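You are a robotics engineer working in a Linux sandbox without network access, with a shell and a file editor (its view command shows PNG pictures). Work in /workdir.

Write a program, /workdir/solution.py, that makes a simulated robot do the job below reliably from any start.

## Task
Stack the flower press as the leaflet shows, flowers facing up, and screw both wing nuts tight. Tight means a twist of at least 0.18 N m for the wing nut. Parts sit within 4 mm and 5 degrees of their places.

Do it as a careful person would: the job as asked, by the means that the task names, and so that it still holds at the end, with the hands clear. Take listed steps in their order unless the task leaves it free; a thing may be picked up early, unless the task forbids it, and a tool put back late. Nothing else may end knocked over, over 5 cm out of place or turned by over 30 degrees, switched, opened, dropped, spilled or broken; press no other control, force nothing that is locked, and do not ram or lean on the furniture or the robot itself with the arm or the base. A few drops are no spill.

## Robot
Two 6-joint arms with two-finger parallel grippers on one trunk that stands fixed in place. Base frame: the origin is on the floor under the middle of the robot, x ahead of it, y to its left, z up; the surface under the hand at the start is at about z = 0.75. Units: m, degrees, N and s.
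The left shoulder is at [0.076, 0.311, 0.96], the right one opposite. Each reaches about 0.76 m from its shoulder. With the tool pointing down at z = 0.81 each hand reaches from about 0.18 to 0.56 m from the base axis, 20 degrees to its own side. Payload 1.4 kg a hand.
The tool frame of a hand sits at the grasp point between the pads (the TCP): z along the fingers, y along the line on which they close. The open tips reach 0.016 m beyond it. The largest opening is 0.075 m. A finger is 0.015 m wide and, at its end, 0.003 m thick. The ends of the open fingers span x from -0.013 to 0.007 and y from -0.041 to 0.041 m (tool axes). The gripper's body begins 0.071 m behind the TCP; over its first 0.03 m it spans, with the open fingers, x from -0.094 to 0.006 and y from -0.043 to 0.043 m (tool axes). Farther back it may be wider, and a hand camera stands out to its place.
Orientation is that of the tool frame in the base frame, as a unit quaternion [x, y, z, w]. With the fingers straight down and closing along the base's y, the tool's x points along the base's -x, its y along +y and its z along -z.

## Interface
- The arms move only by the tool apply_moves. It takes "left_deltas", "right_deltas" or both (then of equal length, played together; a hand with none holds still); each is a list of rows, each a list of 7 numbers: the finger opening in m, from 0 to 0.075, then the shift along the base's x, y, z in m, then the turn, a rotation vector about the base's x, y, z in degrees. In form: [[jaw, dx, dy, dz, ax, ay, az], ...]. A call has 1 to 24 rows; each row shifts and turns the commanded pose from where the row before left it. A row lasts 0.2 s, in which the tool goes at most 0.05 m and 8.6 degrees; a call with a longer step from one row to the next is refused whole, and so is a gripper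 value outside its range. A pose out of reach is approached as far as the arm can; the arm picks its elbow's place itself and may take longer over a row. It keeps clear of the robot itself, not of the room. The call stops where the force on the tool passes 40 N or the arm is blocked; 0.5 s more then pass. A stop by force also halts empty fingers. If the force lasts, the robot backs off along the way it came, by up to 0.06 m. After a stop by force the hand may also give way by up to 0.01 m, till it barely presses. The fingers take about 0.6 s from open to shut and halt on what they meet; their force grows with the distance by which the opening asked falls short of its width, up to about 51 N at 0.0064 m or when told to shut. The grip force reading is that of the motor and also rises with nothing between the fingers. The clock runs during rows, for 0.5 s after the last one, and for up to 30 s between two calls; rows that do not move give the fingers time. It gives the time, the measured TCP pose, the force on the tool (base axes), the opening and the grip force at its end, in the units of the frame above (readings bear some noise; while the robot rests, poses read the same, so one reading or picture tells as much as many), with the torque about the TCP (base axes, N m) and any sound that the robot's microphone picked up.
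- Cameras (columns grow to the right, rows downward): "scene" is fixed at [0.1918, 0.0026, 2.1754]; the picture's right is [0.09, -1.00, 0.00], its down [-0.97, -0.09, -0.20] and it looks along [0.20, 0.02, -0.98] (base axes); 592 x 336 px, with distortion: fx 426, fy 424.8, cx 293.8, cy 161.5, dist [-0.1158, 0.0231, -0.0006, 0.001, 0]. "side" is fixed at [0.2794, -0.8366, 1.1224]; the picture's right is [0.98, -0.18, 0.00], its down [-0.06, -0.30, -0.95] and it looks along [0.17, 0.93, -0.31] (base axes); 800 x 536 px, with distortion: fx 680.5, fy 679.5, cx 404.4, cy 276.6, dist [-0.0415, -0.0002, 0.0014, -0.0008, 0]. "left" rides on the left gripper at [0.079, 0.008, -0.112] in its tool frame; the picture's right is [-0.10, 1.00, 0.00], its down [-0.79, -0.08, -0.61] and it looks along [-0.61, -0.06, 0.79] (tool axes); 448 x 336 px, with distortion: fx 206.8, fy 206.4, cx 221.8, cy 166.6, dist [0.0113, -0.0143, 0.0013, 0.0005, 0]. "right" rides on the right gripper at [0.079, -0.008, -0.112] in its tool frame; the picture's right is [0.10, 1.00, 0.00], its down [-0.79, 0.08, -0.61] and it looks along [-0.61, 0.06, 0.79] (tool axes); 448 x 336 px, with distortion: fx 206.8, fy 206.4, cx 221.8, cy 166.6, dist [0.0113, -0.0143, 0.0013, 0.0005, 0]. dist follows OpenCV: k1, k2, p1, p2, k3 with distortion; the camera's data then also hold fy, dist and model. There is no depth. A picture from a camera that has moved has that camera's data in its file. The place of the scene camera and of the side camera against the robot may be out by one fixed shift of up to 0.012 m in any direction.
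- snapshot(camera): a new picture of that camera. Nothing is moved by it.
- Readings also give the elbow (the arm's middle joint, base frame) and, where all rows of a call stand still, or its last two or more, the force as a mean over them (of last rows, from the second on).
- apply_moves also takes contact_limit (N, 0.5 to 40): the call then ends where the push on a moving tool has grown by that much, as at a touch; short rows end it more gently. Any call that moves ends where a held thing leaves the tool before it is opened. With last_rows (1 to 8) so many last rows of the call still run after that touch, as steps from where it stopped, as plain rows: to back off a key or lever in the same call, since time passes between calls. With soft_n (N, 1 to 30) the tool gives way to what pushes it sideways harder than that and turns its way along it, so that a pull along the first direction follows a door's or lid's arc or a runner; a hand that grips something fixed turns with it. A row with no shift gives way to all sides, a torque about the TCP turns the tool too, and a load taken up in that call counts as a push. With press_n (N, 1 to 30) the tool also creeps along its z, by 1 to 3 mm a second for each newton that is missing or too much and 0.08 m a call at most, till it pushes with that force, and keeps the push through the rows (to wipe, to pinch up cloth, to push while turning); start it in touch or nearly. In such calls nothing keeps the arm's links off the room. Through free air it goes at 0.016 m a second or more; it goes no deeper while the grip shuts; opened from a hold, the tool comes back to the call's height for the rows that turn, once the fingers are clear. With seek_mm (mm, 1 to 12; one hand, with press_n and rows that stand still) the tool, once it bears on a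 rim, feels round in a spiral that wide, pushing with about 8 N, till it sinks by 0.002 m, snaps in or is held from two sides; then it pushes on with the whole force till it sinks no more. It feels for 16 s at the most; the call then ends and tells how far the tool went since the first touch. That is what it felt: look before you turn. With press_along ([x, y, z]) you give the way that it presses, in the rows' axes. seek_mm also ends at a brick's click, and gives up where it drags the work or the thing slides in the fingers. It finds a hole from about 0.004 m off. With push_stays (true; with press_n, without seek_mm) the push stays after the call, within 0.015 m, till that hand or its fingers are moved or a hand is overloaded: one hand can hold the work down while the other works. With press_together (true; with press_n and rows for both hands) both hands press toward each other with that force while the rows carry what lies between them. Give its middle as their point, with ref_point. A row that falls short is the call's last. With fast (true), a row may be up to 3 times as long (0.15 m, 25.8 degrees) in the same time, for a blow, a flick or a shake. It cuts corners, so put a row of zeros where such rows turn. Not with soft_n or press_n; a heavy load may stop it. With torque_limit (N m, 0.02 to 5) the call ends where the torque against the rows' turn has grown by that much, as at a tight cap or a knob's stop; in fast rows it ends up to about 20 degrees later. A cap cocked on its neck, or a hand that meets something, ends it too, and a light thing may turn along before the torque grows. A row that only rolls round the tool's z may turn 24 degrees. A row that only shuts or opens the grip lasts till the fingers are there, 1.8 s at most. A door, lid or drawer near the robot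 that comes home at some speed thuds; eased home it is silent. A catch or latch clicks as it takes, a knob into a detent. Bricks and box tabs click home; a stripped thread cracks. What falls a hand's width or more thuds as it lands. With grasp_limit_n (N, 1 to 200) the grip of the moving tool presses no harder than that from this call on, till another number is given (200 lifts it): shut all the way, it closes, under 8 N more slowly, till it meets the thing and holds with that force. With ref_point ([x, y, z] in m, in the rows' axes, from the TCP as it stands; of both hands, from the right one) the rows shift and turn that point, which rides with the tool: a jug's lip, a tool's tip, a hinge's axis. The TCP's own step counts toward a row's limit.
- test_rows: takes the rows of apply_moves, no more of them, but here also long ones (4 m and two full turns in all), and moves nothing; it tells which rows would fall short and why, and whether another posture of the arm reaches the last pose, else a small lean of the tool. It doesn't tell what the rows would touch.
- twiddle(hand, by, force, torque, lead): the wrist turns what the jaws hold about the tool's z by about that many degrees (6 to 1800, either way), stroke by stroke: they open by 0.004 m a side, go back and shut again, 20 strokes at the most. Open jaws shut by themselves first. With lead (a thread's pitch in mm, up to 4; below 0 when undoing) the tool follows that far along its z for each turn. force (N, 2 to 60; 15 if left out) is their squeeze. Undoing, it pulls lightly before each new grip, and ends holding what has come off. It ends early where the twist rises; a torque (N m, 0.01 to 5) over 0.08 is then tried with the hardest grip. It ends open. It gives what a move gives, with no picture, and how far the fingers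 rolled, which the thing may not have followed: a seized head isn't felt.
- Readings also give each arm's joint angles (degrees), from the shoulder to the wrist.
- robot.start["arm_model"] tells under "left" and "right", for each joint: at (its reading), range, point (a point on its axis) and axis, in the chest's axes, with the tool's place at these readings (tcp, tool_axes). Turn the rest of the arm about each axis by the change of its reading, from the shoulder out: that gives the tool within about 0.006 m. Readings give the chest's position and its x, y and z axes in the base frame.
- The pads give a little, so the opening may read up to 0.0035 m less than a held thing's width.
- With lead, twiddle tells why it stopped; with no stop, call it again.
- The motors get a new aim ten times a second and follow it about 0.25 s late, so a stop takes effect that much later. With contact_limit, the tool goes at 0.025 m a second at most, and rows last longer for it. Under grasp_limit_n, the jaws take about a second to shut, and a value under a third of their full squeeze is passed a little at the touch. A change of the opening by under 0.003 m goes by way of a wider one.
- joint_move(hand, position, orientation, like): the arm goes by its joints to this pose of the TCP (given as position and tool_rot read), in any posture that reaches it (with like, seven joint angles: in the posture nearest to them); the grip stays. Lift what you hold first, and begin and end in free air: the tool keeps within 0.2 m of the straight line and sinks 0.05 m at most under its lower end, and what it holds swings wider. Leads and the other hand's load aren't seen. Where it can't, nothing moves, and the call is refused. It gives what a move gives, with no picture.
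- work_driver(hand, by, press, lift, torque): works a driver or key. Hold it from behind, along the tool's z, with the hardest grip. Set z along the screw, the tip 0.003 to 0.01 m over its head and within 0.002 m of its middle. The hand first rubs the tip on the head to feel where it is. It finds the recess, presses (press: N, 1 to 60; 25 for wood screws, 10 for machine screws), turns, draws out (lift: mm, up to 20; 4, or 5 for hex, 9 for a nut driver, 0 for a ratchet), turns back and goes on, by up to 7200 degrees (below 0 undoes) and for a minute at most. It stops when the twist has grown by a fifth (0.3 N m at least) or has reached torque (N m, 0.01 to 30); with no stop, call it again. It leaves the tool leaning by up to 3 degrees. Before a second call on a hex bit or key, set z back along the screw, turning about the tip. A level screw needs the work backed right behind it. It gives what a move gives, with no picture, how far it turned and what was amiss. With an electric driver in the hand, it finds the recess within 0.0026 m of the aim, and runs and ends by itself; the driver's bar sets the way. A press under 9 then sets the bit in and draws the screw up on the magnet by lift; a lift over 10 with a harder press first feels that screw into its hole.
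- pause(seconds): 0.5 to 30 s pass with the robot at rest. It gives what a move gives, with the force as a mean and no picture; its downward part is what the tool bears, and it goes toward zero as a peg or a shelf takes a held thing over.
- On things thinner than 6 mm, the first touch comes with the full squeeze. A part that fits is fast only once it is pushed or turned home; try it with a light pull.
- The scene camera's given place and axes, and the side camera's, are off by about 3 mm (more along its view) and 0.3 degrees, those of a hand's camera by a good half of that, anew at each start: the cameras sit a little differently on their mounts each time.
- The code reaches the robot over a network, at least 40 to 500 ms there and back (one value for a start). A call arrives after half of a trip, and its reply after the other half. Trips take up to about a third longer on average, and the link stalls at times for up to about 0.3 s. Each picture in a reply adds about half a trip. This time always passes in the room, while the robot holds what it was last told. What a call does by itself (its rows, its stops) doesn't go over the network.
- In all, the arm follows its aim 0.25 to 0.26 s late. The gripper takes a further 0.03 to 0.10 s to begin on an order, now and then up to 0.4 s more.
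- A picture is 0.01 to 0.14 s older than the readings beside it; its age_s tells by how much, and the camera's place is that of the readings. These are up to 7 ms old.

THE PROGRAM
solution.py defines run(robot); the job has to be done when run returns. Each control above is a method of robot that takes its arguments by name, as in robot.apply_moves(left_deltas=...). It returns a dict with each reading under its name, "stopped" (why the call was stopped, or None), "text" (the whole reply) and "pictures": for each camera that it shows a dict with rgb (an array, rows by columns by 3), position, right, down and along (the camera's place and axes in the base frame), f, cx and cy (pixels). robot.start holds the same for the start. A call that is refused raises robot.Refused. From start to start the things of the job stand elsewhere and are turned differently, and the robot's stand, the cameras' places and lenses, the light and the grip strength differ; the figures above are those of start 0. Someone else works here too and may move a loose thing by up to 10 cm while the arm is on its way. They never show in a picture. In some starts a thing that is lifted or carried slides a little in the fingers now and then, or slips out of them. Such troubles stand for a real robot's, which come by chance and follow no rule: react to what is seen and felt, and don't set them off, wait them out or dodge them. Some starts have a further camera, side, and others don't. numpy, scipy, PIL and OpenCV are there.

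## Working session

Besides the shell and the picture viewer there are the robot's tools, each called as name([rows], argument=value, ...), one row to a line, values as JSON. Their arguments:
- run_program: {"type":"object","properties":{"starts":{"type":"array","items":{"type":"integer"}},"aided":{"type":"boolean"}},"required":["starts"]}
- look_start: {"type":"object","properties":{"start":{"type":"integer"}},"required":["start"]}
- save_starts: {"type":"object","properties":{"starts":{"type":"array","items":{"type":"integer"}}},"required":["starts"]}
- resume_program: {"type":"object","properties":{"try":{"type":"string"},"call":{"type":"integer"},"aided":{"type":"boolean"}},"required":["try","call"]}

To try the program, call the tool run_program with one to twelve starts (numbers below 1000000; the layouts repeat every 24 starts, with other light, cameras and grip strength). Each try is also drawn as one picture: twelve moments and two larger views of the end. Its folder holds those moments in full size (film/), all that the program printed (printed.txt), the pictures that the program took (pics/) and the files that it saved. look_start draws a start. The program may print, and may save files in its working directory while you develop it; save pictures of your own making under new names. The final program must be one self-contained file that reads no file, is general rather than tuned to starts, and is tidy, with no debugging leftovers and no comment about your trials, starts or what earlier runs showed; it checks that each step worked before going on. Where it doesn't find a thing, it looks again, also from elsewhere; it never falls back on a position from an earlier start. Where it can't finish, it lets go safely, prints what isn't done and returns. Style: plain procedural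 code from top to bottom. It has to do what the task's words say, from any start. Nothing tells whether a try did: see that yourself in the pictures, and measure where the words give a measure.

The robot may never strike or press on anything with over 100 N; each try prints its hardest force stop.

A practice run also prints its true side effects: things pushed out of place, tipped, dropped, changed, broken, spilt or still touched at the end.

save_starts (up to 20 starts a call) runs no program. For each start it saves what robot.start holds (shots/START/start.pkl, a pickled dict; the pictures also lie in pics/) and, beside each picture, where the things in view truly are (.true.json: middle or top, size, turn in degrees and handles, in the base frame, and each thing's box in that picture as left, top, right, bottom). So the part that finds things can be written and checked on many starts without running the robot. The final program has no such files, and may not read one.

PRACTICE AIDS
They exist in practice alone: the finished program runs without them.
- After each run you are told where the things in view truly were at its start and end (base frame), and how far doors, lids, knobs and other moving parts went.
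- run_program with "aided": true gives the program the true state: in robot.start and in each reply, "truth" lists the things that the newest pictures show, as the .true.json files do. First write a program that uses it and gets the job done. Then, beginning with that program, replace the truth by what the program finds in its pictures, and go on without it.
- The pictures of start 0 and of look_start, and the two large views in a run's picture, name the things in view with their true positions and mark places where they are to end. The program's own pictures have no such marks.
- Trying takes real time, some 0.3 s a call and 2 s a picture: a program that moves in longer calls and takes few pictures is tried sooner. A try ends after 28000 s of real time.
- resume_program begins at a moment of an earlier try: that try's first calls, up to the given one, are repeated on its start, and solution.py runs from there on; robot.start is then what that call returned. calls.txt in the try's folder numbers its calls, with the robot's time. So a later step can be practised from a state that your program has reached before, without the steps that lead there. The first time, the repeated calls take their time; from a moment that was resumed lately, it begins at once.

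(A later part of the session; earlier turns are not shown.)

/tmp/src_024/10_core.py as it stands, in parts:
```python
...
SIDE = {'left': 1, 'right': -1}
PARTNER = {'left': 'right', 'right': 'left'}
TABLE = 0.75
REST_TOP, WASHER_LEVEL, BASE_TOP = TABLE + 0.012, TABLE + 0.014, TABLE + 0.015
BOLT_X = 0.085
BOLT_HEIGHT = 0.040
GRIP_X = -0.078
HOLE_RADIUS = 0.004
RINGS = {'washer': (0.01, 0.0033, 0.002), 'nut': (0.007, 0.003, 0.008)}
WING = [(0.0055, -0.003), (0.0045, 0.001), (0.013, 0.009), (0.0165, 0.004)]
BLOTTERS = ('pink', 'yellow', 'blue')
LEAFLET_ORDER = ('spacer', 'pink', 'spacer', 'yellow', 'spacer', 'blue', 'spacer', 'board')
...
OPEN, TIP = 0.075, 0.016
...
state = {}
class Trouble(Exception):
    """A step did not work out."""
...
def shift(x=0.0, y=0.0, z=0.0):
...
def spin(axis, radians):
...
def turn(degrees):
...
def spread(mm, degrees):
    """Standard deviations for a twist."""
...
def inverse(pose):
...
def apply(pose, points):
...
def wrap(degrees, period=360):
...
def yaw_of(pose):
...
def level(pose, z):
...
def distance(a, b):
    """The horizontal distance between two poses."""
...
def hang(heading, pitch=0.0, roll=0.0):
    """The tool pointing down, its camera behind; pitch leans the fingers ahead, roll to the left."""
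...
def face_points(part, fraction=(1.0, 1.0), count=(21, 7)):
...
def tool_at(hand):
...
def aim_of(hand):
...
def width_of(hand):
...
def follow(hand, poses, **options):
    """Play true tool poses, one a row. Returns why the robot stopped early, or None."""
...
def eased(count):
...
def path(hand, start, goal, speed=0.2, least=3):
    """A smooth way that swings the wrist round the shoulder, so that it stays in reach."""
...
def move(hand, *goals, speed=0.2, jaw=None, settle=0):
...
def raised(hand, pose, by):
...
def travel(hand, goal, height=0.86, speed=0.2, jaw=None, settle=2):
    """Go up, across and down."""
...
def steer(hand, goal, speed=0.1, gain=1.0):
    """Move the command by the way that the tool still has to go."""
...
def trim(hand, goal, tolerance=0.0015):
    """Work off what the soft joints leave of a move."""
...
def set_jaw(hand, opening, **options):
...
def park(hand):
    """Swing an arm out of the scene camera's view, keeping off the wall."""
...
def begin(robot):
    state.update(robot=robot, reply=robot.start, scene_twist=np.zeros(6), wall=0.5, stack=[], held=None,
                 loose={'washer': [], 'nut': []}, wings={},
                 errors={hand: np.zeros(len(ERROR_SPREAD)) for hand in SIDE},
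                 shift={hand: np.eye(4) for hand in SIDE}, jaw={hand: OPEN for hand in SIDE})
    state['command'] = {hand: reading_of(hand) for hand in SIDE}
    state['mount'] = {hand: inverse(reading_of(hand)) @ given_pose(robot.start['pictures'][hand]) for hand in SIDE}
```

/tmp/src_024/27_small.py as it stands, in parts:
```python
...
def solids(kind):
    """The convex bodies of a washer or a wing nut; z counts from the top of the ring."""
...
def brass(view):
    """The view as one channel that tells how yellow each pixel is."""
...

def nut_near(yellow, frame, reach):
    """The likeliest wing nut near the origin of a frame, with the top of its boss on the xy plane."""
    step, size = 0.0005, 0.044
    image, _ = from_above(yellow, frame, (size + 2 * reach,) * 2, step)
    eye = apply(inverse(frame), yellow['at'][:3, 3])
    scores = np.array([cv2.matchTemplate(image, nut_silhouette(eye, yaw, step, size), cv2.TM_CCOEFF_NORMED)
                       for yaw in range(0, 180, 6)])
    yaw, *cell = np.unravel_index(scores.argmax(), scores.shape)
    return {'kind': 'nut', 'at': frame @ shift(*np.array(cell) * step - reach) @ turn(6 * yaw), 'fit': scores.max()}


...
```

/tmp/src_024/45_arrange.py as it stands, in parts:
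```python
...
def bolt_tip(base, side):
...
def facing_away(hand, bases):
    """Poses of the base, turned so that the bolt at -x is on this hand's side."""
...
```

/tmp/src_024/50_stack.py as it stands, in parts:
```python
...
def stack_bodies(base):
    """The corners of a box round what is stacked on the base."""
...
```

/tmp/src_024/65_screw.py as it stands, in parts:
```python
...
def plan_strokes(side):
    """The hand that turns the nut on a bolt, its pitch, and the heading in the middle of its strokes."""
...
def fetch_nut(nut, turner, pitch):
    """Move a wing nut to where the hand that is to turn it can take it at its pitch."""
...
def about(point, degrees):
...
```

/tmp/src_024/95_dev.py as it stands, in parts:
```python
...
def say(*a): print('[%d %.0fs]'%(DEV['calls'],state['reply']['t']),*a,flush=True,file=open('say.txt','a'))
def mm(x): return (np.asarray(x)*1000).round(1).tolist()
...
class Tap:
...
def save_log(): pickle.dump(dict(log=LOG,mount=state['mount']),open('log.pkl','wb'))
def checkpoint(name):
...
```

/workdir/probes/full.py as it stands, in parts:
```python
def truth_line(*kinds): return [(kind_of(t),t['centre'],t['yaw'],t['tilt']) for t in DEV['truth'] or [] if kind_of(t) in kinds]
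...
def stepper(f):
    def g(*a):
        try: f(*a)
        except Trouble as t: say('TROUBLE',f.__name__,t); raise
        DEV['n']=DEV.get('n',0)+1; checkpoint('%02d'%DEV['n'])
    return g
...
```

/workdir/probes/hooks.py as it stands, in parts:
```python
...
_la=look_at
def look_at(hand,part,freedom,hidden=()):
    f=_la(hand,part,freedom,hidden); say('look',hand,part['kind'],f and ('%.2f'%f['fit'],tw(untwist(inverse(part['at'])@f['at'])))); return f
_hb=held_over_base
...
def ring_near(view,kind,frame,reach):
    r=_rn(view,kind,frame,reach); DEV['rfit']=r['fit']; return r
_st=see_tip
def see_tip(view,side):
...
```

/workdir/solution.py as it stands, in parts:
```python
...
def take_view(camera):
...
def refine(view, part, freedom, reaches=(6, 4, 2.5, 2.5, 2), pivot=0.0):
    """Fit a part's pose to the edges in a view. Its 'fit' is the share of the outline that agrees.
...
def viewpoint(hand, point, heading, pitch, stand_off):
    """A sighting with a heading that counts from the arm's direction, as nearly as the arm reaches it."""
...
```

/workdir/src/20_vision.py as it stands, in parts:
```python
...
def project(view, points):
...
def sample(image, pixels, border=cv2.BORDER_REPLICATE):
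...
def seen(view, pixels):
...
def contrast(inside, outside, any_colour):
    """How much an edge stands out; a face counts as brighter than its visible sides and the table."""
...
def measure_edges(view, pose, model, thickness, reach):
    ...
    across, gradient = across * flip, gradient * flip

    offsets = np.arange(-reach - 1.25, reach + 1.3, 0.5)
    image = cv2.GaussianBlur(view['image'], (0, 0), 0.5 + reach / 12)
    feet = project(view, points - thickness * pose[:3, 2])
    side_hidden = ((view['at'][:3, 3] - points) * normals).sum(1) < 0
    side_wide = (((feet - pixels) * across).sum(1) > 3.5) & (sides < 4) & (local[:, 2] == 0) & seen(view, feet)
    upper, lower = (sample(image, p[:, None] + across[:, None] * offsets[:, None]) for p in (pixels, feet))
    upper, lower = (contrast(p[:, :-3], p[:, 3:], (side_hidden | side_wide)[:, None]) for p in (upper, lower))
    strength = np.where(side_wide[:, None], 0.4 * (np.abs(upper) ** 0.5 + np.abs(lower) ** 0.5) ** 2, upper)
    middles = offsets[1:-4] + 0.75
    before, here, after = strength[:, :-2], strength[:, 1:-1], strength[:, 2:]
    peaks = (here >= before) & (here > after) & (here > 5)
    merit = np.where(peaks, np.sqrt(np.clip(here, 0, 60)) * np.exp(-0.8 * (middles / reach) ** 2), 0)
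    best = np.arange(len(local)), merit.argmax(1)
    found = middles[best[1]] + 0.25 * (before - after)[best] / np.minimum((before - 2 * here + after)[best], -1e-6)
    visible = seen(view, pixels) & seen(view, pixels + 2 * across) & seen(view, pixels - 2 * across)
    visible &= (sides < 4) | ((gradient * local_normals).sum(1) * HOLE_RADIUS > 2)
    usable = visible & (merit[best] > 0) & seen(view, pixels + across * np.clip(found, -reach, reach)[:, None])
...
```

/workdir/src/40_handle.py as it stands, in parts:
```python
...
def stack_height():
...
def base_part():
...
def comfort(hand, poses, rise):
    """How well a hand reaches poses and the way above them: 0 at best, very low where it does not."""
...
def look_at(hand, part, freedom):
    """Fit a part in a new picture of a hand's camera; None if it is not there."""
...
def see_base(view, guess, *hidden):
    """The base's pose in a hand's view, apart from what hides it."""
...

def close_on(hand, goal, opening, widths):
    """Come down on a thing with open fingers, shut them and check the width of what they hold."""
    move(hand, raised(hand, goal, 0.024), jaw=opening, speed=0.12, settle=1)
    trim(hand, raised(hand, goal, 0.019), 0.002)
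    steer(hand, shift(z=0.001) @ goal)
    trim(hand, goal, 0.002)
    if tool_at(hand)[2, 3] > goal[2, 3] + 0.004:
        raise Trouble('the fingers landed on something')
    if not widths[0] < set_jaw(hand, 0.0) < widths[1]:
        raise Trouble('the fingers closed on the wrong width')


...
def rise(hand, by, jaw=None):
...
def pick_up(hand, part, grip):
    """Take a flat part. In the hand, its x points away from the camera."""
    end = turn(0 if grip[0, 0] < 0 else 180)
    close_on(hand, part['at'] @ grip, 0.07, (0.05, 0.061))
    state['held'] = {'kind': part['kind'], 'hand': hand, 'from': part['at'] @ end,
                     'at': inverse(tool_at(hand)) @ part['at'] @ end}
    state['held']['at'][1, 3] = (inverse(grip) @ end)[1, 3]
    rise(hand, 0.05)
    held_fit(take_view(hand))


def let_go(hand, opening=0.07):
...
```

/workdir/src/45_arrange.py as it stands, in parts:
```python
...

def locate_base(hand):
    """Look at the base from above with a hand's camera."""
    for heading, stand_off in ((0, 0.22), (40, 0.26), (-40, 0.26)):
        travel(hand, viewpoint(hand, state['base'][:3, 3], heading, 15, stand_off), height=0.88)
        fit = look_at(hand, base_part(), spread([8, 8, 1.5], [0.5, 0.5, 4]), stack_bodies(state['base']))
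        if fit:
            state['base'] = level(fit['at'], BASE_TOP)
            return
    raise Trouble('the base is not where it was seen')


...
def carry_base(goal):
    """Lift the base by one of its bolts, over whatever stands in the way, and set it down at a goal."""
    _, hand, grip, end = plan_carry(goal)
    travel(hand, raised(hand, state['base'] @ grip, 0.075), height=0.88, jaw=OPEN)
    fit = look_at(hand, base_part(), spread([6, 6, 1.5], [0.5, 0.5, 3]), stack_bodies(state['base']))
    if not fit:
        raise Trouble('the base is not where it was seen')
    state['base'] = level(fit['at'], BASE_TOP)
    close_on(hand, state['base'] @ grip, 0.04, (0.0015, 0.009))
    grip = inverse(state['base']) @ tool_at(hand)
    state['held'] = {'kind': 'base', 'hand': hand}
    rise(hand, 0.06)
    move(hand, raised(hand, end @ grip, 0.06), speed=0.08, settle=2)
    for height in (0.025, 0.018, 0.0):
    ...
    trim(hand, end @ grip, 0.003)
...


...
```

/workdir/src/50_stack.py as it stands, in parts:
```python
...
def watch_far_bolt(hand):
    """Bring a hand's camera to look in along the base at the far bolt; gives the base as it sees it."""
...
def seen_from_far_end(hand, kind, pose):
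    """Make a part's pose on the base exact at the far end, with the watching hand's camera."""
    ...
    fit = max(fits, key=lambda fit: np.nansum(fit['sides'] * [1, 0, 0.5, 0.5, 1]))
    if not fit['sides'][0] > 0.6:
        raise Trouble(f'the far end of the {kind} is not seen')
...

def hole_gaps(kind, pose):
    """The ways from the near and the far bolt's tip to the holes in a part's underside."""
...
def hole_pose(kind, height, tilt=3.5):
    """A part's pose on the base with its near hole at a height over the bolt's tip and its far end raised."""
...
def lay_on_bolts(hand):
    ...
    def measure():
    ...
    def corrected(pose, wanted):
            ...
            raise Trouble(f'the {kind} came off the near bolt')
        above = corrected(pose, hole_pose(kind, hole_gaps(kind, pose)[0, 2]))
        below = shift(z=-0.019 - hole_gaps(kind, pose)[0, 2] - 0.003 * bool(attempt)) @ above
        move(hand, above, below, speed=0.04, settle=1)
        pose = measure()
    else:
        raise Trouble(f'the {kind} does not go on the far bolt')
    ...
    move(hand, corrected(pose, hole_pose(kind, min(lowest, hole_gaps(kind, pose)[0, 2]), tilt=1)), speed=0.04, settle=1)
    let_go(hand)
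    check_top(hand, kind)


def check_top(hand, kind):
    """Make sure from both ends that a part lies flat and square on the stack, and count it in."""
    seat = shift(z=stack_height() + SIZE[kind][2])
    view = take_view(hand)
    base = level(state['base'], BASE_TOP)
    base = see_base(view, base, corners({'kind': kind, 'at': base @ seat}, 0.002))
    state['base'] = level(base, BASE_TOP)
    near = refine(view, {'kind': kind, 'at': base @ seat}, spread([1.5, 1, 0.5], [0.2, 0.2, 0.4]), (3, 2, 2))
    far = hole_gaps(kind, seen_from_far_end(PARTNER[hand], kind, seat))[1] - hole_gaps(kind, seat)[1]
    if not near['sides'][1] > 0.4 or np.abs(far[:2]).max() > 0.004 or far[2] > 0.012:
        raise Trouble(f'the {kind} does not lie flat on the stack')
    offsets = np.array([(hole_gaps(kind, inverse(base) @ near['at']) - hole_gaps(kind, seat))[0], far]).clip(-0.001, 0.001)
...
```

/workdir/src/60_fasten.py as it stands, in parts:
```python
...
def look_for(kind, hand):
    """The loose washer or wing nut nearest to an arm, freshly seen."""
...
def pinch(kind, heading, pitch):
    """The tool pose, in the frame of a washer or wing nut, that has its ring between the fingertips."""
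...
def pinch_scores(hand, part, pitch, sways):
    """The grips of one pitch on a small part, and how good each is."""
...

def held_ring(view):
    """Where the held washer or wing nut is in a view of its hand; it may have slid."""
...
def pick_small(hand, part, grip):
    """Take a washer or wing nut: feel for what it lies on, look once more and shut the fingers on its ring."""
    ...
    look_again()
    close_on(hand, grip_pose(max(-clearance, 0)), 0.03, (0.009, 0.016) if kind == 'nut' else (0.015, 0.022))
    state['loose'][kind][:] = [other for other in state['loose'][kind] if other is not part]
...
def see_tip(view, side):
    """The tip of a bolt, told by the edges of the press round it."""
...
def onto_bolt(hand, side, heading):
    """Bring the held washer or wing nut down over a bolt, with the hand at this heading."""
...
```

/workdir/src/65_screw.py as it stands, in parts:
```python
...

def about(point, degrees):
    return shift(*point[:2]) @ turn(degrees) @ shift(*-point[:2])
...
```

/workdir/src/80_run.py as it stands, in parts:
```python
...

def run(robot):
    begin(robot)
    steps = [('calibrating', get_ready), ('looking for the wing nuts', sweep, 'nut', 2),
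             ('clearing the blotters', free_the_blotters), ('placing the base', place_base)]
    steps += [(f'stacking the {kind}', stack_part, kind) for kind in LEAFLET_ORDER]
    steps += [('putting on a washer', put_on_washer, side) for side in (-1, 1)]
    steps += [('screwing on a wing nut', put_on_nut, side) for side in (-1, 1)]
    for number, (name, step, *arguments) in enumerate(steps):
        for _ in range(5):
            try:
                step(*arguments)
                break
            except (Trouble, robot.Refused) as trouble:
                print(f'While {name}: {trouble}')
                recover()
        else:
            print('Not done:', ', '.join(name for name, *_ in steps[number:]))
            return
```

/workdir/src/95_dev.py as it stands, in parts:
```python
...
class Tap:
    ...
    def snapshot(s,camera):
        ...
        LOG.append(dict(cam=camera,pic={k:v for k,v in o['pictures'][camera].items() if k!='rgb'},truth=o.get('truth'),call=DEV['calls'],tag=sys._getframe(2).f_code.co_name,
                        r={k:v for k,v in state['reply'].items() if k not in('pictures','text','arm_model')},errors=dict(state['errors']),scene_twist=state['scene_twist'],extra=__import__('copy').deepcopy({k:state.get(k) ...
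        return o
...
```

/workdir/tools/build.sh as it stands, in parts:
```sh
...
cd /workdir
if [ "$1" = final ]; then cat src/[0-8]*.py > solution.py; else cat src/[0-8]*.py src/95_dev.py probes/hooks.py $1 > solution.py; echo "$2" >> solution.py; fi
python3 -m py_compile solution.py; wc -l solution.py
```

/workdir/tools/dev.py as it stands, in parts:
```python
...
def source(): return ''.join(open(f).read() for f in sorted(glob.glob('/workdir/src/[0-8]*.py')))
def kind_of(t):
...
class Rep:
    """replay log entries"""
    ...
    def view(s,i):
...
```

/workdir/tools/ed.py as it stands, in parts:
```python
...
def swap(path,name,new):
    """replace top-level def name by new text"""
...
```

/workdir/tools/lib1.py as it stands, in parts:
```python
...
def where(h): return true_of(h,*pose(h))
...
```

View /workdir/view/a.png

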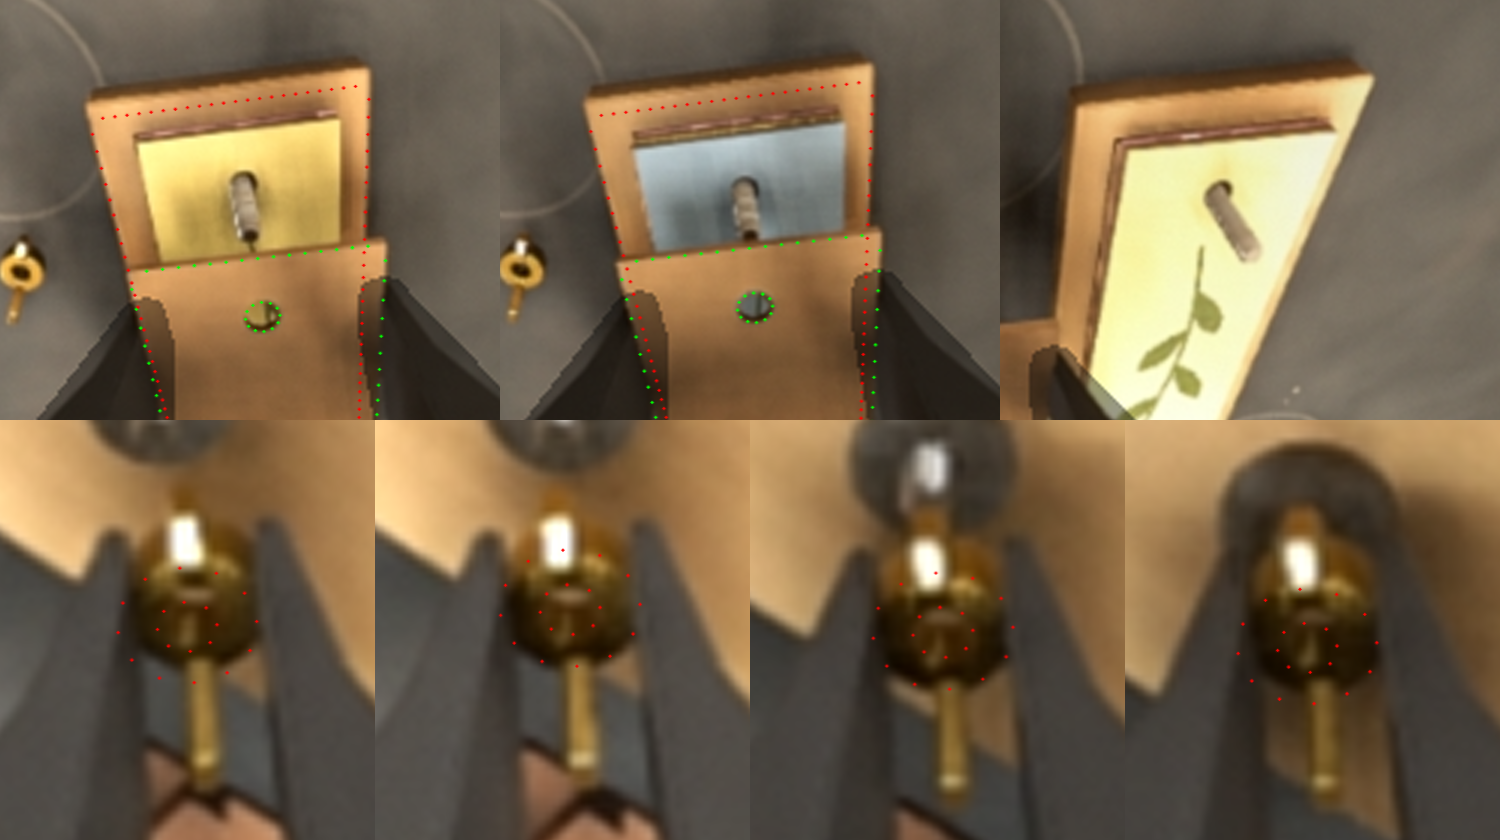

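```bash
cd /workdir && python3 - <<'E'
import sys; sys.path.insert(0,'tools'); from ed import *
f='src/20_vision.py'
sub(f,"    strength = np.where(side_wide[:, None], 0.4 * (np.abs(upper) ** 0.5 + np.abs(lower) ** 0.5) ** 2, upper)\n",
"    both = 0.17 * (upper + lower) + 1.4 * np.sqrt(np.maximum(upper - 3, 0) * np.maximum(lower - 3, 0))\n    strength = np.where(side_wide[:, None], both, upper)\n")
f='src/27_small.py'
sub(f,"def nut_near(yellow, frame, reach):","def nut_near(yellow, frame, reach, step=0.0005):")
sub(f,"    step, size = 0.0005, 0.044\n","    size = 0.044\n")
E
python3 tools/st1.py 024_start4 024_start6 024_start2 024_start5 2>&1 | grep -vE "board (1.0|0.9)" | cut -c1-130
cat > tools/nu0.py <<'E'
import sys; sys.path.insert(0,'/workdir/tools')
from dev import *
exec(source())
R=Rep(globals(),'024_start1'); ims=[]; fr0=None
for i,e in enumerate(R.L):
    if e['tag']=='gap_now' and e['extra']['held']['kind']=='nut':
        v=R.view(i); 
        if e['call']<740: at=state['held']['at']
        fr=v['tool']@at; y=brass(v); out=[]
        wood=np.median(sample(y['image'],project(v,face_points({'kind':'board','at':state['base']@state['top']},(.9,.8))))[seen(v,project(v,face_points({'kind':'board','at':state['base']@state['top']},(.9,.8))))])
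        y2={**y,'image':np.clip(y['image']-wood-.1,0,.3)}
        for yy in(y,y2):
            r=nut_near(yy,fr,.005,.00025); out+=[round(r['fit'],2),((inverse(fr)@r['at'])[:2,3]*1e3).round(2),round(yaw_of(inverse(fr)@r['at']))]
        print(e['call'],round(wood,2),*out)
        s=7; im=cv2.cvtColor(cv2.resize((y2['image']*800).astype(np.uint8),None,fx=s,fy=s,interpolation=cv2.INTER_CUBIC),cv2.COLOR_GRAY2BGR)
        for b in solids('nut'): cv2.polylines(im,[cv2.convexHull(((project(v,apply(r['at'],b))+.5)*s).astype(np.int32))],True,(0,0,255))
        c=project(v,fr[:3,3]); ims.append(cv2.getRectSubPix(im,(300,400),(float(c[0]*s),float(c[1]*s))))
cv2.imwrite('view/a.png',np.hstack([ims[0],ims[2],ims[-3],ims[-1]]))
E
python3 tools/nu0.py
```

```text
  129 pick_up spacer 0.93 [1.  0.6 1.  1.  0.9] [ 2.6  0.2  0.4 -0.2 -0.1 -0. ]
  base 136 [-0.1 -2.2  1.3]
  337 pick_up spacer 0.84 [1.  0.1 1.  1.  0.8] [ 2.5  0.5  0.4 -0.1 -0.  -1. ]
  343 lay_on_bolts spacer 0.97 [1.  0.8 1.  1.  1. ] [ 3.8  0.3  1.2  0.2  0.7 -0.1]
024_start4 63 fit,hole,end p5 [0.74 0.57 0.07] base diff [0.02 0.68 0.04] 38 s
  231 held_over_base spacer 0.8 [nan 0.9 1.  1.  0. ] [-0.   0.1  0.2  0.1 -0.  -0. ]
  232 held_over_base spacer 0.78 [nan 0.9 0.9 1.  0. ] [ 0.   0.1  0.1  0.1 -0.1  0. ]
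  235 held_over_base spacer 0.65 [nan 0.9 0.6 0.8 0.3] [ 0.  -0.3  0.1 -0.  -0.5  0.1]
  308 lay_on_bolts spacer 0.9 [0.7 0.9 0.9 0.9 1. ] [ 1.4  0.1  1.3 -0.4 10.6  0.2]
  base 340 [-1.4 -4.3  0.2]
  351 held_over_base spacer 0.73 [nan 0.9 0.7 1.  0.4] [ 0.1 -0.1 -0.1 -0.   0.4  0.1]
  444 held_over_base spacer 0.81 [nan 1.  0.8 1.  0.4] [-0.  -0.   0.  -0.1  0.2  0.2]
  631 held_over_base spacer 0.81 [nan 0.9 1.  1.  0.4] [ 0.1  0.2  0.  -0.   0.5  0. ]
  634 held_over_base spacer 0.69 [nan 1.  0.6 1.  0.2] [ 0.3  0.   0.1  0.2 -1.   0.4]
  684 held_over_base board 0.88 [nan 0.4 1.  1.  1. ] [ 5.9  0.   1.  -0.   0.9  0. ]
024_start6 158 fit,hole,end p5 [0.78 0.5  0.75] base diff [0.15 0.43 0.03] 72 s
  316 held_over_base spacer 0.77 [nan 0.9 0.6 1.  0.4] [-0.   0.   0.   0.3  0.2 -0. ]
  319 held_over_base spacer 0.68 [nan 0.8 0.6 0.8 0.4] [-0.1 -0.1  0.   0.2 -0.1 -0.1]
  409 held_over_base spacer 0.8 [nan 0.9 0.8 1.  0.4] [ 0.  -0.2 -0.1  0.5  0.3  0.1]
  410 held_over_base spacer 0.78 [nan 0.9 0.7 1.  0.4] [ 0.1 -0.3 -0.1  0.5  0.2  0.1]
024_start2 73 fit,hole,end p5 [0.77 0.47 0.8 ] base diff [0.06 0.49 0.02] 10 s
  320 held_over_base spacer 0.82 [nan 1.  0.8 1.  0.4] [ 0.1  0.1 -0.2 -0.2  0.4 -0.2]
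  321 held_over_base spacer 0.82 [nan 1.  0.9 1.  0.3] [ 0.   0.1 -0.2 -0.2  0.5 -0.2]
  414 held_over_base spacer 0.79 [nan 0.9 1.  1.  0.3] [ 0.1  0.1 -0.1 -0.1 -0.1 -0.1]
  415 held_over_base spacer 0.79 [nan 0.9 1.  1.  0.3] [ 0.1  0.1 -0.1 -0.1 -0.1 -0.1]
  418 held_over_base spacer 0.75 [nan 0.9 0.9 0.8 0.4] [ 0.4  0.3 -0.2  0.2  0.4  0.1]
024_start5 74 fit,hole,end p5 [0.76 0.42 0.87] base diff [0.1  0.54 0.03] 8 s
585 0.49 0.64 [-2.25  0.5 ] 0 0.84 [-2.25  1.  ] 174
666 0.49 0.65 [ 2.25 -0.75] 0 0.85 [ 2.25 -1.  ] 0
700 0.47 0.66 [ 2.75 -0.75] 0 0.84 [ 2.75 -0.75] 0
737 0.5 0.66 [ 2.25 -0.5 ] 0 0.84 [ 2.25 -1.  ] 174
744 0.5 0.7 [ 1.5 -0.5] 0 0.88 [ 1.75 -0.75] 0
746 0.5 0.69 [ 1.75 -0.5 ] 0 0.87 [ 2.   -0.75] 0
748 0.51 0.68 [ 1.25 -0.5 ] 0 0.88 [ 1.25 -0.75] 0
```

View /workdir/view/a.png

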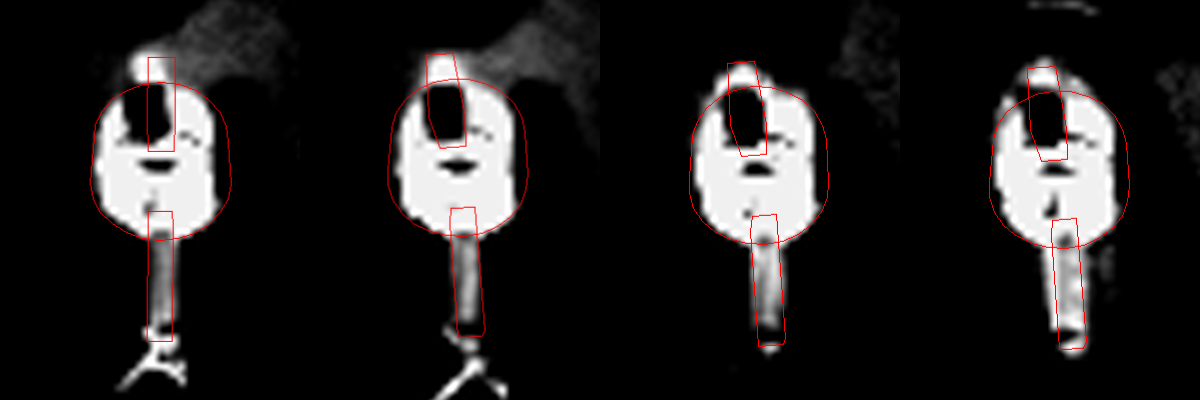

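```bash
cd /workdir && python3 - <<'E'
import sys; sys.path.insert(0,'tools'); from ed import *
f='src/20_vision.py'
s=open(f).read(); a=s.index("    upper, lower = (contrast(p[:, :-3]"); b=s.index("    middles = offsets[1:-4]")
s=s[:a]+"""    both = np.prod([np.maximum(contrast(p[:, :-3], p[:, 3:], True) - 3, 0) for p in (upper, lower)], axis=0) ** 0.5
    strength = contrast(upper[:, :-3], upper[:, 3:], side_hidden[:, None])
    strength = np.where(side_wide[:, None], np.maximum(strength, 0) + 0.7 * both, strength)
"""+s[b:]
open(f,'w').write(s)
E
python3 tools/st1.py 024_start4 024_start6 024_start2 024_start5 024_start3 2>&1 | grep -E "base|not|slip|board 0.[0-8]" | cut -c1-130
```

```text
024_start4 63 fit,hole,end p5 [0.74 0.57 0.  ] base diff [0.01 0.1  0.01] 30 s
  231 held_over_base spacer 0.8 [nan 0.9 1.  1.  0. ] [-0.   0.1  0.2  0.1 -0.  -0. ]
  232 held_over_base spacer 0.78 [nan 0.9 0.9 1.  0. ] [ 0.   0.1  0.1  0.1 -0.1  0. ]
  235 held_over_base spacer 0.65 [nan 0.9 0.6 0.8 0.3] [ 0.  -0.3  0.1 -0.  -0.5  0.1]
  309 held_over_base spacer 0.8 [0.7 1.  1.  0.9 0.2] [-0.5  0.   0.4 -0.3  0.4  0. ]
  351 held_over_base spacer 0.73 [nan 0.9 0.7 1.  0.4] [ 0.1 -0.1 -0.1 -0.   0.4  0.1]
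  444 held_over_base spacer 0.81 [nan 1.  0.8 1.  0.4] [-0.  -0.   0.  -0.1  0.2  0.2]
  631 held_over_base spacer 0.81 [nan 0.9 1.  1.  0.4] [ 0.1  0.2  0.  -0.   0.5  0. ]
  634 held_over_base spacer 0.69 [nan 1.  0.6 1.  0.2] [ 0.3  0.   0.1  0.2 -1.   0.4]
  677 held_over_base board 0.99 [nan 0.9 1.  1.  1. ] [ 6.  -0.   1.1 -0.5  0.8  0.1]
  679 held_over_base board 1.0 [nan  1.  1.  1.  1.] [ 6.  -0.1  1.1 -0.4  0.8  0.1]
  682 held_over_base board 0.97 [nan 0.9 1.  1.  1. ] [ 6.  -0.   1.1 -0.4  0.9  0.1]
  684 held_over_base board 0.96 [nan 0.9 1.  1.  0.9] [ 6.  -0.   1.1 -0.4  0.9  0.1]
  686 held_over_base board 0.99 [nan 0.9 1.  1.  1. ] [ 6.1 -0.   1.1 -0.4  1.   0.1]
  688 held_over_base board 0.97 [nan 0.9 1.  1.  1. ] [ 6.1 -0.1  1.  -0.4  1.2  0.1]
  690 held_over_base board 0.99 [nan 0.9 1.  1.  1. ] [ 6.2 -0.1  1.  -0.4  1.3  0.1]
  692 held_over_base board 0.99 [nan 0.9 1.  1.  1. ] [ 6.2 -0.   1.  -0.3  1.5  0.1]
  694 held_over_base board 1.0 [nan  1.  1.  1.  1.] [ 6.2 -0.   1.  -0.4  1.6  0.1]
  696 held_over_base board 0.97 [nan 0.9 1.  1.  1. ] [ 6.1 -0.1  1.2 -0.5  1.9  0.2]
  698 held_over_base board 0.99 [nan 0.9 1.  1.  1. ] [ 6.2 -0.   1.1 -0.5  2.1  0.1]
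  700 held_over_base board 0.99 [nan 0.9 1.  1.  1. ] [ 7.   0.   0.4 -0.4  1.6  0.1]
  702 held_over_base board 0.99 [nan 0.9 1.  1.  1. ] [ 7.1 -0.   0.3 -0.5  1.7  0.1]
  704 held_over_base board 0.99 [nan 0.9 1.  1.  1. ] [ 7.  -0.1  0.5 -0.5  1.9  0.2]
  706 held_over_base board 0.99 [nan 0.9 1.  1.  1. ] [ 7.1 -0.   0.4 -0.5  2.2  0.2]
  708 held_over_base board 0.97 [nan 0.9 1.  1.  1. ] [ 7.2 -0.   0.4 -0.5  2.4  0.2]
  710 held_over_base board 0.97 [nan 0.9 1.  1.  1. ] [ 7.2 -0.   0.3 -0.5  2.5  0.2]
  712 held_over_base board 0.99 [nan 0.9 1.  1.  1. ] [ 7.2 -0.   0.4 -0.5  2.6  0.2]
  714 held_over_base board 0.97 [nan 0.9 1.  1.  1. ] [ 7.2 -0.   0.4 -0.5  2.9  0.2]
  716 held_over_base board 0.97 [nan 0.9 1.  1.  1. ] [ 7.1 -0.1  0.5 -0.4  3.1  0.2]
  718 held_over_base board 0.95 [nan 0.9 1.  0.9 1. ] [ 7.2 -0.1  0.4 -0.5  3.2  0.2]
  720 held_over_base board 0.98 [nan 0.9 1.  1.  1. ] [ 7.3 -0.   0.4 -0.5  3.3  0.2]
  722 held_over_base board 0.94 [nan 0.8 1.  1.  0.9] [ 7.3 -0.1  0.5 -0.4  3.6  0.2]
  724 held_over_base board 0.96 [nan 0.8 1.  1.  1. ] [ 7.3 -0.   0.5 -0.4  3.7  0.2]
  768 held_over_base board 0.99 [nan 0.9 1.  1.  1. ] [ 7.6  0.1  0.7 -0.4  0.4  0. ]
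  770 held_over_base board 0.96 [nan 0.8 1.  1.  1. ] [ 7.7  0.1  0.7 -0.4  0.4  0. ]
024_start6 158 fit,hole,end p5 [0.78 0.49 0.75] base diff [0.04 0.1  0.02] 75 s
  316 held_over_base spacer 0.77 [nan 0.9 0.6 1.  0.4] [-0.   0.   0.   0.3  0.2 -0. ]
  319 held_over_base spacer 0.68 [nan 0.8 0.6 0.8 0.4] [-0.1 -0.1  0.   0.2 -0.1 -0.1]
  409 held_over_base spacer 0.8 [nan 0.9 0.8 1.  0.4] [ 0.  -0.2 -0.1  0.5  0.3  0.1]
  410 held_over_base spacer 0.78 [nan 0.9 0.7 1.  0.4] [ 0.1 -0.3 -0.1  0.5  0.2  0.1]
024_start2 73 fit,hole,end p5 [0.77 0.47 0.8 ] base diff [0.01 0.13 0.02] 20 s
  320 held_over_base spacer 0.82 [nan 1.  0.8 1.  0.4] [ 0.1  0.1 -0.2 -0.2  0.4 -0.2]
  321 held_over_base spacer 0.82 [nan 1.  0.9 1.  0.3] [ 0.   0.1 -0.2 -0.2  0.5 -0.2]
  414 held_over_base spacer 0.79 [nan 0.9 1.  1.  0.3] [ 0.1  0.1 -0.1 -0.1 -0.1 -0.1]
  415 held_over_base spacer 0.79 [nan 0.9 1.  1.  0.3] [ 0.1  0.1 -0.1 -0.1 -0.1 -0.1]
  418 held_over_base spacer 0.75 [nan 0.9 0.9 0.8 0.4] [ 0.4  0.3 -0.2  0.2  0.4  0.1]
024_start5 74 fit,hole,end p5 [0.76 0.42 0.87] base diff [0.03 0.15 0.02] 15 s
024_start3 15 fit,hole,end p5 [0.78 0.43 0.06] base diff [0.01 0.08 0.02] 4 s
```

```bash
cd /workdir && python3 - <<'E'
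import sys; sys.path.insert(0,'tools'); from ed import *
f='src/50_stack.py'
sub(f,"    if not fit['sides'][0] > 0.6:","    if not np.any(fit['sides'][[0, 4]] > 0.55):")
sub(f,"""        above = corrected(pose, hole_pose(kind, hole_gaps(kind, pose)[0, 2]))
        below = shift(z=-0.019 - hole_gaps(kind, pose)[0, 2] - 0.003 * bool(attempt)) @ above
        move(hand, above, below, speed=0.04, settle=1)
        pose = measure()
""","""        move(hand, corrected(pose, hole_pose(kind, hole_gaps(kind, pose)[0, 2])), speed=0.04)
        for _ in range(3):
            move(hand, shift(z=-0.02 - hole_gaps(kind, pose)[0, 2]) @ aim_of(hand), speed=0.04, settle=1)
            pose = measure()
            if np.any(hole_gaps(kind, pose)[:, 2] < (-0.0175, -0.0045)):
                break
""")
sub(f,"    let_go(hand)\n    check_top(hand, kind)\n","""    let_go(hand)
    state['stack'].append(kind)
    state['top'], state['placer'] = shift(z=stack_height()), (hand, aim_of(hand))


def pat_down():
    \"\"\"Pat both ends of the stack with the shut fingers.\"\"\"
    for hand in SIDE:
        park(PARTNER[hand])
        spot = facing_away(hand, state['base']) @ shift(-0.06, 0, stack_height())
        poses = np.array([spot @ hang(heading, 15) @ shift(z=-TIP) for heading in range(-90, 91, 15)])
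        pose = poses[comfort(hand, poses, 0.05).argmax()]
        travel(hand, raised(hand, pose, 0.05), jaw=0.0)
        move(hand, shift(z=-0.008) @ pose, raised(hand, pose, 0.06), speed=0.05)
""")
swap(f,'check_top','''
def check_top():
    """Make sure from both ends that the top part lies flat and square on the stack, and note just where."""
    (hand, above), kind, seat = state['placer'], state['stack'][-1], shift(z=stack_height())
    if state['retry']:
        pat_down()
        state['watched'] = watch_far_bolt(PARTNER[hand])
        travel(hand, raised(hand, above, 0.015 * state['retry']), jaw=OPEN)
    view = take_view(hand)
    base = see_base(view, level(state['base'], BASE_TOP))
    state['base'] = level(base, BASE_TOP)
    near = refine(view, {'kind': kind, 'at': base @ seat}, spread([1.5, 1, 0.5], [0.2, 0.2, 0.4]), (3, 2, 2))
    far = hole_gaps(kind, seen_from_far_end(PARTNER[hand], kind, seat))[1] - hole_gaps(kind, seat)[1]
    if not np.any(near['sides'][[1, 4]] > 0.4) or np.abs(far[:2]).max() > 0.004 or far[2] > 0.012:
        raise Trouble(f'the {kind} does not lie flat on the stack')
    offsets = np.clip([(hole_gaps(kind, inverse(base) @ near['at']) - hole_gaps(kind, seat))[0], far], -0.001, 0.001)
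    state['top'] = seat @ shift(*offsets.mean(0)[:2]) @ spin(2, (offsets[1, 1] - offsets[0, 1]) / (2 * BOLT_X))
''')
f='src/45_arrange.py'
swap(f,'locate_base','''
def locate_base(hand):
    """Look at the base from above with a hand's camera."""
    travel(hand, viewpoint(hand, state['base'][:3, 3], (0, 40, -40)[state['retry'] % 3], 15, 0.23), height=0.88)
    state['base'] = level(see_base(take_view(hand), state['base']), BASE_TOP)
''')
sub(f,"""    fit = look_at(hand, base_part(), spread([6, 6, 1.5], [0.5, 0.5, 3]), stack_bodies(state['base']))
    if not fit:
        raise Trouble('the base is not where it was seen')
    state['base'] = level(fit['at'], BASE_TOP)
""","    state['base'] = level(see_base(take_view(hand), state['base']), BASE_TOP)\n")
f='src/40_handle.py'
swap(f,'close_on','''
def close_on(hand, goal, opening):
    """Come down round a thing with open fingers and shut them. Gives the width of what they hold."""
    goal = shift(z=max(TABLE - 0.001 - apply(goal, (0.004, 0, TIP))[2], 0)) @ goal
    move(hand, raised(hand, goal, 0.024), jaw=opening, speed=0.12, settle=1)
    trim(hand, raised(hand, goal, 0.019), 0.002)
    steer(hand, shift(z=0.001) @ goal)
    trim(hand, goal, 0.002)
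    return set_jaw(hand, 0.0)


def grasp(hand, kind, goal, opening):
    if not WIDTHS[kind][0] < close_on(hand, goal, opening) < WIDTHS[kind][1]:
        raise Trouble(f'the fingers missed the {kind}')
''')
sub(f,"    close_on(hand, part['at'] @ grip, 0.07, (0.05, 0.061))","    grasp(hand, 'plate', part['at'] @ grip, 0.07)")
sub('src/45_arrange.py',"close_on(hand, state['base'] @ grip, 0.04, (0.0015, 0.009))","grasp(hand, 'bolt', state['base'] @ grip, 0.04)")
sub('src/10_core.py',"BLOTTERS = ","WIDTHS = {'plate': (0.05, 0.061), 'bolt': (0.0015, 0.009), 'washer': (0.015, 0.022), 'nut': (0.009, 0.016)}\nBLOTTERS = ")
sub('src/10_core.py',"wings={},","nuts={}, retry=0,")
f='src/60_fasten.py'
sub(f,"close_on(hand, grip_pose(max(-clearance, 0)), 0.03, (0.009, 0.016) if kind == 'nut' else (0.015, 0.022))","grasp(hand, kind, grip_pose(max(-clearance, 0)), 0.03)")
swap(f,'held_ring','''
def nut_over_press(view, frame, reach):
    """The likeliest wing nut near a frame, told from the board behind it by being yellower."""
    yellow = brass(view)['image']
    pixels = project(view, face_points({'kind': 'board', 'at': state['base'] @ state['top']}, (0.9, 0.8)))
    wood = np.percentile([0.3, *sample(yellow, pixels)[seen(view, pixels)]], 60)
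    return nut_near({**view, 'image': np.clip(yellow - wood - 0.1, 0, 0.3)}, frame, reach, 0.00025)


def held_ring(view):
    """Where the held washer or wing nut is in a view of its hand; it may have slid."""
    held = state['held']
    if width_of(view['camera']) < 0.004:
        raise Trouble(f"the {held['kind']} slipped out of the fingers")
    whole, frame = {**view, 'clear': np.ones_like(view['clear'])}, view['tool'] @ held['at']
    found = nut_over_press(view, frame, 0.005) if held['kind'] == 'nut' else ring_near(whole, 'washer', frame, 0.005)
    if found['fit'] < 0.45:
        raise Trouble(f"the {held['kind']} is not seen in the fingers")
    frame[:3, 3] = found['at'][:3, 3]
    held['at'] = inverse(view['tool']) @ frame
    return frame
''')
f='src/65_screw.py'
s=open(f).read(); s=s[:s.index('def about(')]+'''def stroke(side, step, torque):
    """Turn the held nut clockwise as far as the wrist goes. True if the torque ended the stroke."""
    nut, axis = state['nuts'][side], shift(*bolt_tip(state['base'], side)[:2, 3])
    start = aim_of(nut['hand'])
    angle = max(wrap(yaw_of(start) - nut['middle']) + 90, 1)
    poses = [axis @ turn(-a) @ inverse(axis) @ start for a in np.linspace(0, angle, int(angle / step) + 2)[1:]]
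    stopped = follow(nut['hand'], poses, torque_limit=torque)
    nut['wings'] = yaw_of(tool_at(nut['hand']))
    nut['height'] = max(nut['height'] - THREAD_PITCH * wrap(yaw_of(start) - nut['wings'] - 90) / 360 - THREAD_PITCH / 4,
                        BASE_TOP + stack_height() + RINGS['washer'][2] + RINGS['nut'][2])
    return stopped is not None


def release_nut(hand):
    move(hand, shift(z=0.001) @ tool_at(hand), speed=0.05)
    set_jaw(hand, 0.05)
    state['held'] = None


def take_nut(side):
    """Swing back over the nut on a bolt, take it along its wings and press on it. False if it is not there."""
    nut = state['nuts'][side]
    hand = nut['hand']

    def heading():
        return nut['middle'] + 15 + wrap(nut['wings'] - nut['middle'] - 15, 180)

    def grip_pose(heading, lift):
        place = shift(*bolt_tip(state['base'], side)[:2, 3], nut['height'] + lift)
        return place @ pinch('nut', heading, nut['pitch'])

    if distance(tool_at(hand), bolt_tip(state['base'], side)) > 0.02:
        park(PARTNER[hand])
        travel(hand, grip_pose(heading(), 0.03), jaw=0.05)
    now = nut['middle'] + wrap(yaw_of(tool_at(hand)) - nut['middle'])
    follow(hand, [grip_pose(now + (heading() - now) * t, 0.025) for t in [0, *eased(20), 1]])
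    view = take_view(hand)
    found = nut_over_press(view, shift(*see_tip(view, side)[:2], nut['height']), 0.004)
    if found['fit'] < 0.55:
        return False
    if abs(wrap(yaw_of(found['at']) - nut['wings'], 180)) > 8:
        nut['wings'] = yaw_of(found['at'])
    if state['retry'] or abs(heading() - nut['felt_at']) > 30:
        nut['felt_at'], state['jaw'][hand] = heading(), 0.034
        move(hand, grip_pose(heading(), 0.025))
        touch_down(hand, grip_pose(heading(), BASE_TOP + stack_height() + RINGS['nut'][2] - nut['height']))
    grasp(hand, 'nut', grip_pose(heading(), 0.004), 0.03)
    move(hand, shift(z=-0.012) @ aim_of(hand), speed=0.05)
    return True


def put_on_nut(side):
    """Set a wing nut on a bolt and give it its first half turn."""
    hand, pitch, middle = plan_strokes(side)
    for _ in range(5):
        nut = look_for('nut', hand)
        grips, scores = pinch_scores(hand, nut, pitch, (0, 8, -8, 16, -16))
        if scores.max() > -100:
            break
        fetch_nut(nut, hand, pitch)
    else:
        raise Trouble('the wing nut is out of reach')
    park(PARTNER[hand])
    pick_small(hand, nut, grips[scores.argmax()])
    onto_bolt(hand, side, middle + 90)
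    state['nuts'][side] = {'hand': hand, 'pitch': pitch, 'middle': middle, 'felt_at': middle + 90,
                           'height': (tool_at(hand) @ state['held']['at'])[2, 3]}
    move(hand, shift(z=-0.005) @ aim_of(hand), speed=0.05)
    stroke(side, 8, 0.15)
    release_nut(hand)


def tighten(side):
    return stroke(side, 2, 0.25)


def screw_down(side):
    """Run a wing nut down its bolt by half turns, until it is tight."""
    for _ in range(26):
        if not take_nut(side):
            put_on_nut(side)
            continue
        tight = stroke(side, 8, 0.1) and tighten(side)
        release_nut(state['nuts'][side]['hand'])
        if tight:
            return rise(state['nuts'][side]['hand'], 0.06)
    raise Trouble('the wing nut does not run down the bolt')
'''
open(f,'w').write(s)
sub('src/10_core.py',"GRIP_X = ","THREAD_PITCH = 0.001\nGRIP_X = ")
f='src/80_run.py'
s=open(f).read(); s=s[:s.index('def run(')]+'''def run(robot):
    begin(robot)
    steps = [('calibrating', get_ready), ('looking for the wing nuts', sweep, 'nut', 2),
             ('clearing the blotters', free_the_blotters), ('placing the base', place_base)]
    for kind in LEAFLET_ORDER:
        steps += [(f'stacking the {kind}', stack_part, kind), (f'checking the {kind}', check_top)]
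    steps += [('putting on a washer', put_on_washer, side) for side in (-1, 1)]
    for side in (-1, 1):
        steps += [('putting on a wing nut', put_on_nut, side), ('screwing down a wing nut', screw_down, side)]
    steps += [('tightening the first wing nut again', screw_down, -1)]
    for number, (name, step, *arguments) in enumerate(steps):
        for state['retry'] in range(7):
            try:
                step(*arguments)
                break
            except (Trouble, robot.Refused) as trouble:
                print(f'While {name}: {trouble}')
                recover()
        else:
            print('Not done:', ', '.join(name for name, *_ in steps[number:]))
            return
'''
open(f,'w').write(s)
sub('probes/hooks.py',"def look_at(hand,part,freedom,hidden=()):\n    f=_la(hand,part,freedom,hidden)","def look_at(hand,part,freedom):\n    f=_la(hand,part,freedom)")
sub('probes/hooks.py',"_st=see_tip","""_np=nut_over_press
def nut_over_press(view,frame,reach):
    r=_np(view,frame,reach); DEV['rfit']=r['fit']
    if not state['held']: say(' nut on bolt %.2f'%r['fit'],mm((r['at']-frame)[:2,3]),round(wrap(yaw_of(r['at'])-yaw_of(view['tool']),180)))
    return r
_st=see_tip""")
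sub('src/95_dev.py',"'loose','top'","'loose','top','nuts'")
open('probes/full.py','w').write('''def truth_line(*kinds): return [(t['centre'],t['yaw'],t['tilt']) for t in DEV['truth'] or [] if kind_of(t) in kinds and (t['centre'][2]>.79 or kind_of(t)=='base')]
_stroke=stroke
def stroke(side,step,torque):
    n=state['nuts'][side]; hand=n['hand']; z0=tool_at(hand)[2,3]; o=_stroke(side,step,torque); r=state['reply']
    say('stroke',o,'z',mm([z0,tool_at(hand)[2,3],n['height']]),'yaw',round(wrap(yaw_of(tool_at(hand))-n['middle'])),'M',r[hand+'_moment'],'F',r[hand+'_wrist_force'],'w',width_of(hand),truth_line('nut','base')); return o
def tighten(side):
    n=state['nuts'][side]; hand=n['hand']; checkpoint('n%d_%d'%(side,DEV['calls']))
    move(hand,shift(z=-.02)@aim_of(hand),speed=.05,settle=2)
    for i in range(60):
        if wrap(yaw_of(tool_at(hand))-n['middle'])<-90: n['wings']=yaw_of(tool_at(hand)); return False
        axis=shift(*bolt_tip(state['base'],side)[:2,3]); follow(hand,[axis@turn(-a)@inverse(axis)@aim_of(hand) for a in(2,4,4,4)]); r=state['reply']
        if i%3==0: take_view(hand)
        say('tight',round(wrap(yaw_of(tool_at(hand))-n['middle']),1),'lag',round(wrap(yaw_of(tool_at(hand))-yaw_of(aim_of(hand))),2),'M',r[hand+'_moment'],'F',r[hand+'_wrist_force'],truth_line('nut','base') if i%3==0 else '')
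        n['wings']=yaw_of(tool_at(hand))
        if abs(r[hand+'_moment'][2])>(.45 if side<0 else 1.5): return True
def stepper(f):
    def g(*a):
        try: f(*a)
        except Trouble as t: say('TROUBLE',f.__name__,t); raise
        DEV['n']=DEV.get('n',0)+1; checkpoint('%02d'%DEV['n'])
    return g
get_ready,free_the_blotters,place_base,check_top,put_on_washer,screw_down=map(stepper,(get_ready,free_the_blotters,place_base,check_top,put_on_washer,screw_down))
_rc=recover
def recover(): say('TROUBLE',sys.exc_info()[1]); _rc()
_td=touch_down
def touch_down(hand,touch):
    z=state['errors'][hand][12]; _td(hand,touch); say('touch',hand,'excess',mm(z-state['errors'][hand][12]),'lag',mm((tool_at(hand)-aim_of(hand))[:3,3]))
_run=run
def run(robot):
    try: _run(Tap(robot))
    finally: save_log()
'''.replace("        try: f(*a)\n        except Trouble as t: say('TROUBLE',f.__name__,t); raise\n","        f(*a)\n"))
E
tools/build.sh probes/full.py; grep -n "stack_bodies\|close_on" solution.py; sed -n '/checkpoint 11/,/checkpoint 13/p' runs/024_start1/printed.txt | grep -E "ring-tip|touch" | cut -c1-110
```

```text
1971 solution.py
1057:def close_on(hand, goal, opening):
1068:    if not WIDTHS[kind][0] < close_on(hand, goal, opening) < WIDTHS[kind][1]:
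[495 1053s] touch left excess 3.4 lag [-3.2, -0.2, 14.8]
[505 1070s]  ring-tip [-1.7, 2.5, 37.3] fit 1.15 held [-1.5, 1.0, 11.0] lag [-3.5, 0.9, 5.3]
[513 1083s] touch left excess 0.2 lag [-3.3, -0.2, 12.5]
[515 1084s]  ring-tip [-2.4, 1.3, 20.3] fit 0.95 held [-1.5, 0.8, 11.0] lag [-3.4, 1.6, -1.7]
[517 1088s]  ring-tip [1.3, -0.4, 16.7] fit 0.98 held [-1.7, 1.0, 11.0] lag [-1.9, 0.6, 7.0]
[519 1092s]  ring-tip [0.1, -0.2, -5.7] fit 0.75 held [-1.5, 0.5, 11.0] lag [-2.2, 0.5, 9.9]
[534 1119s] touch left excess -0.2 lag [-2.4, 0.3, 16.4]
[545 1140s]  ring-tip [-5.8, -2.8, 38.4] fit 1.08 held [0.1, 1.0, 12.2] lag [-3.4, 0.5, 6.1]
[552 1152s] touch left excess -1.2 lag [-3.9, -0.7, 14.0]
[554 1153s]  ring-tip [-3.5, 1.1, 22.4] fit 1.05 held [-0.2, 0.7, 12.2] lag [-2.5, 0.9, -0.0]
[556 1157s]  ring-tip [-1.1, -0.1, 12.7] fit 1.06 held [-0.2, 0.7, 12.2] lag [-3.0, 0.7, 5.3]
[558 1161s]  ring-tip [0.0, 0.2, -6.9] fit 1.11 held [-0.2, 0.7, 12.2] lag [-2.7, 1.0, 7.1]
```

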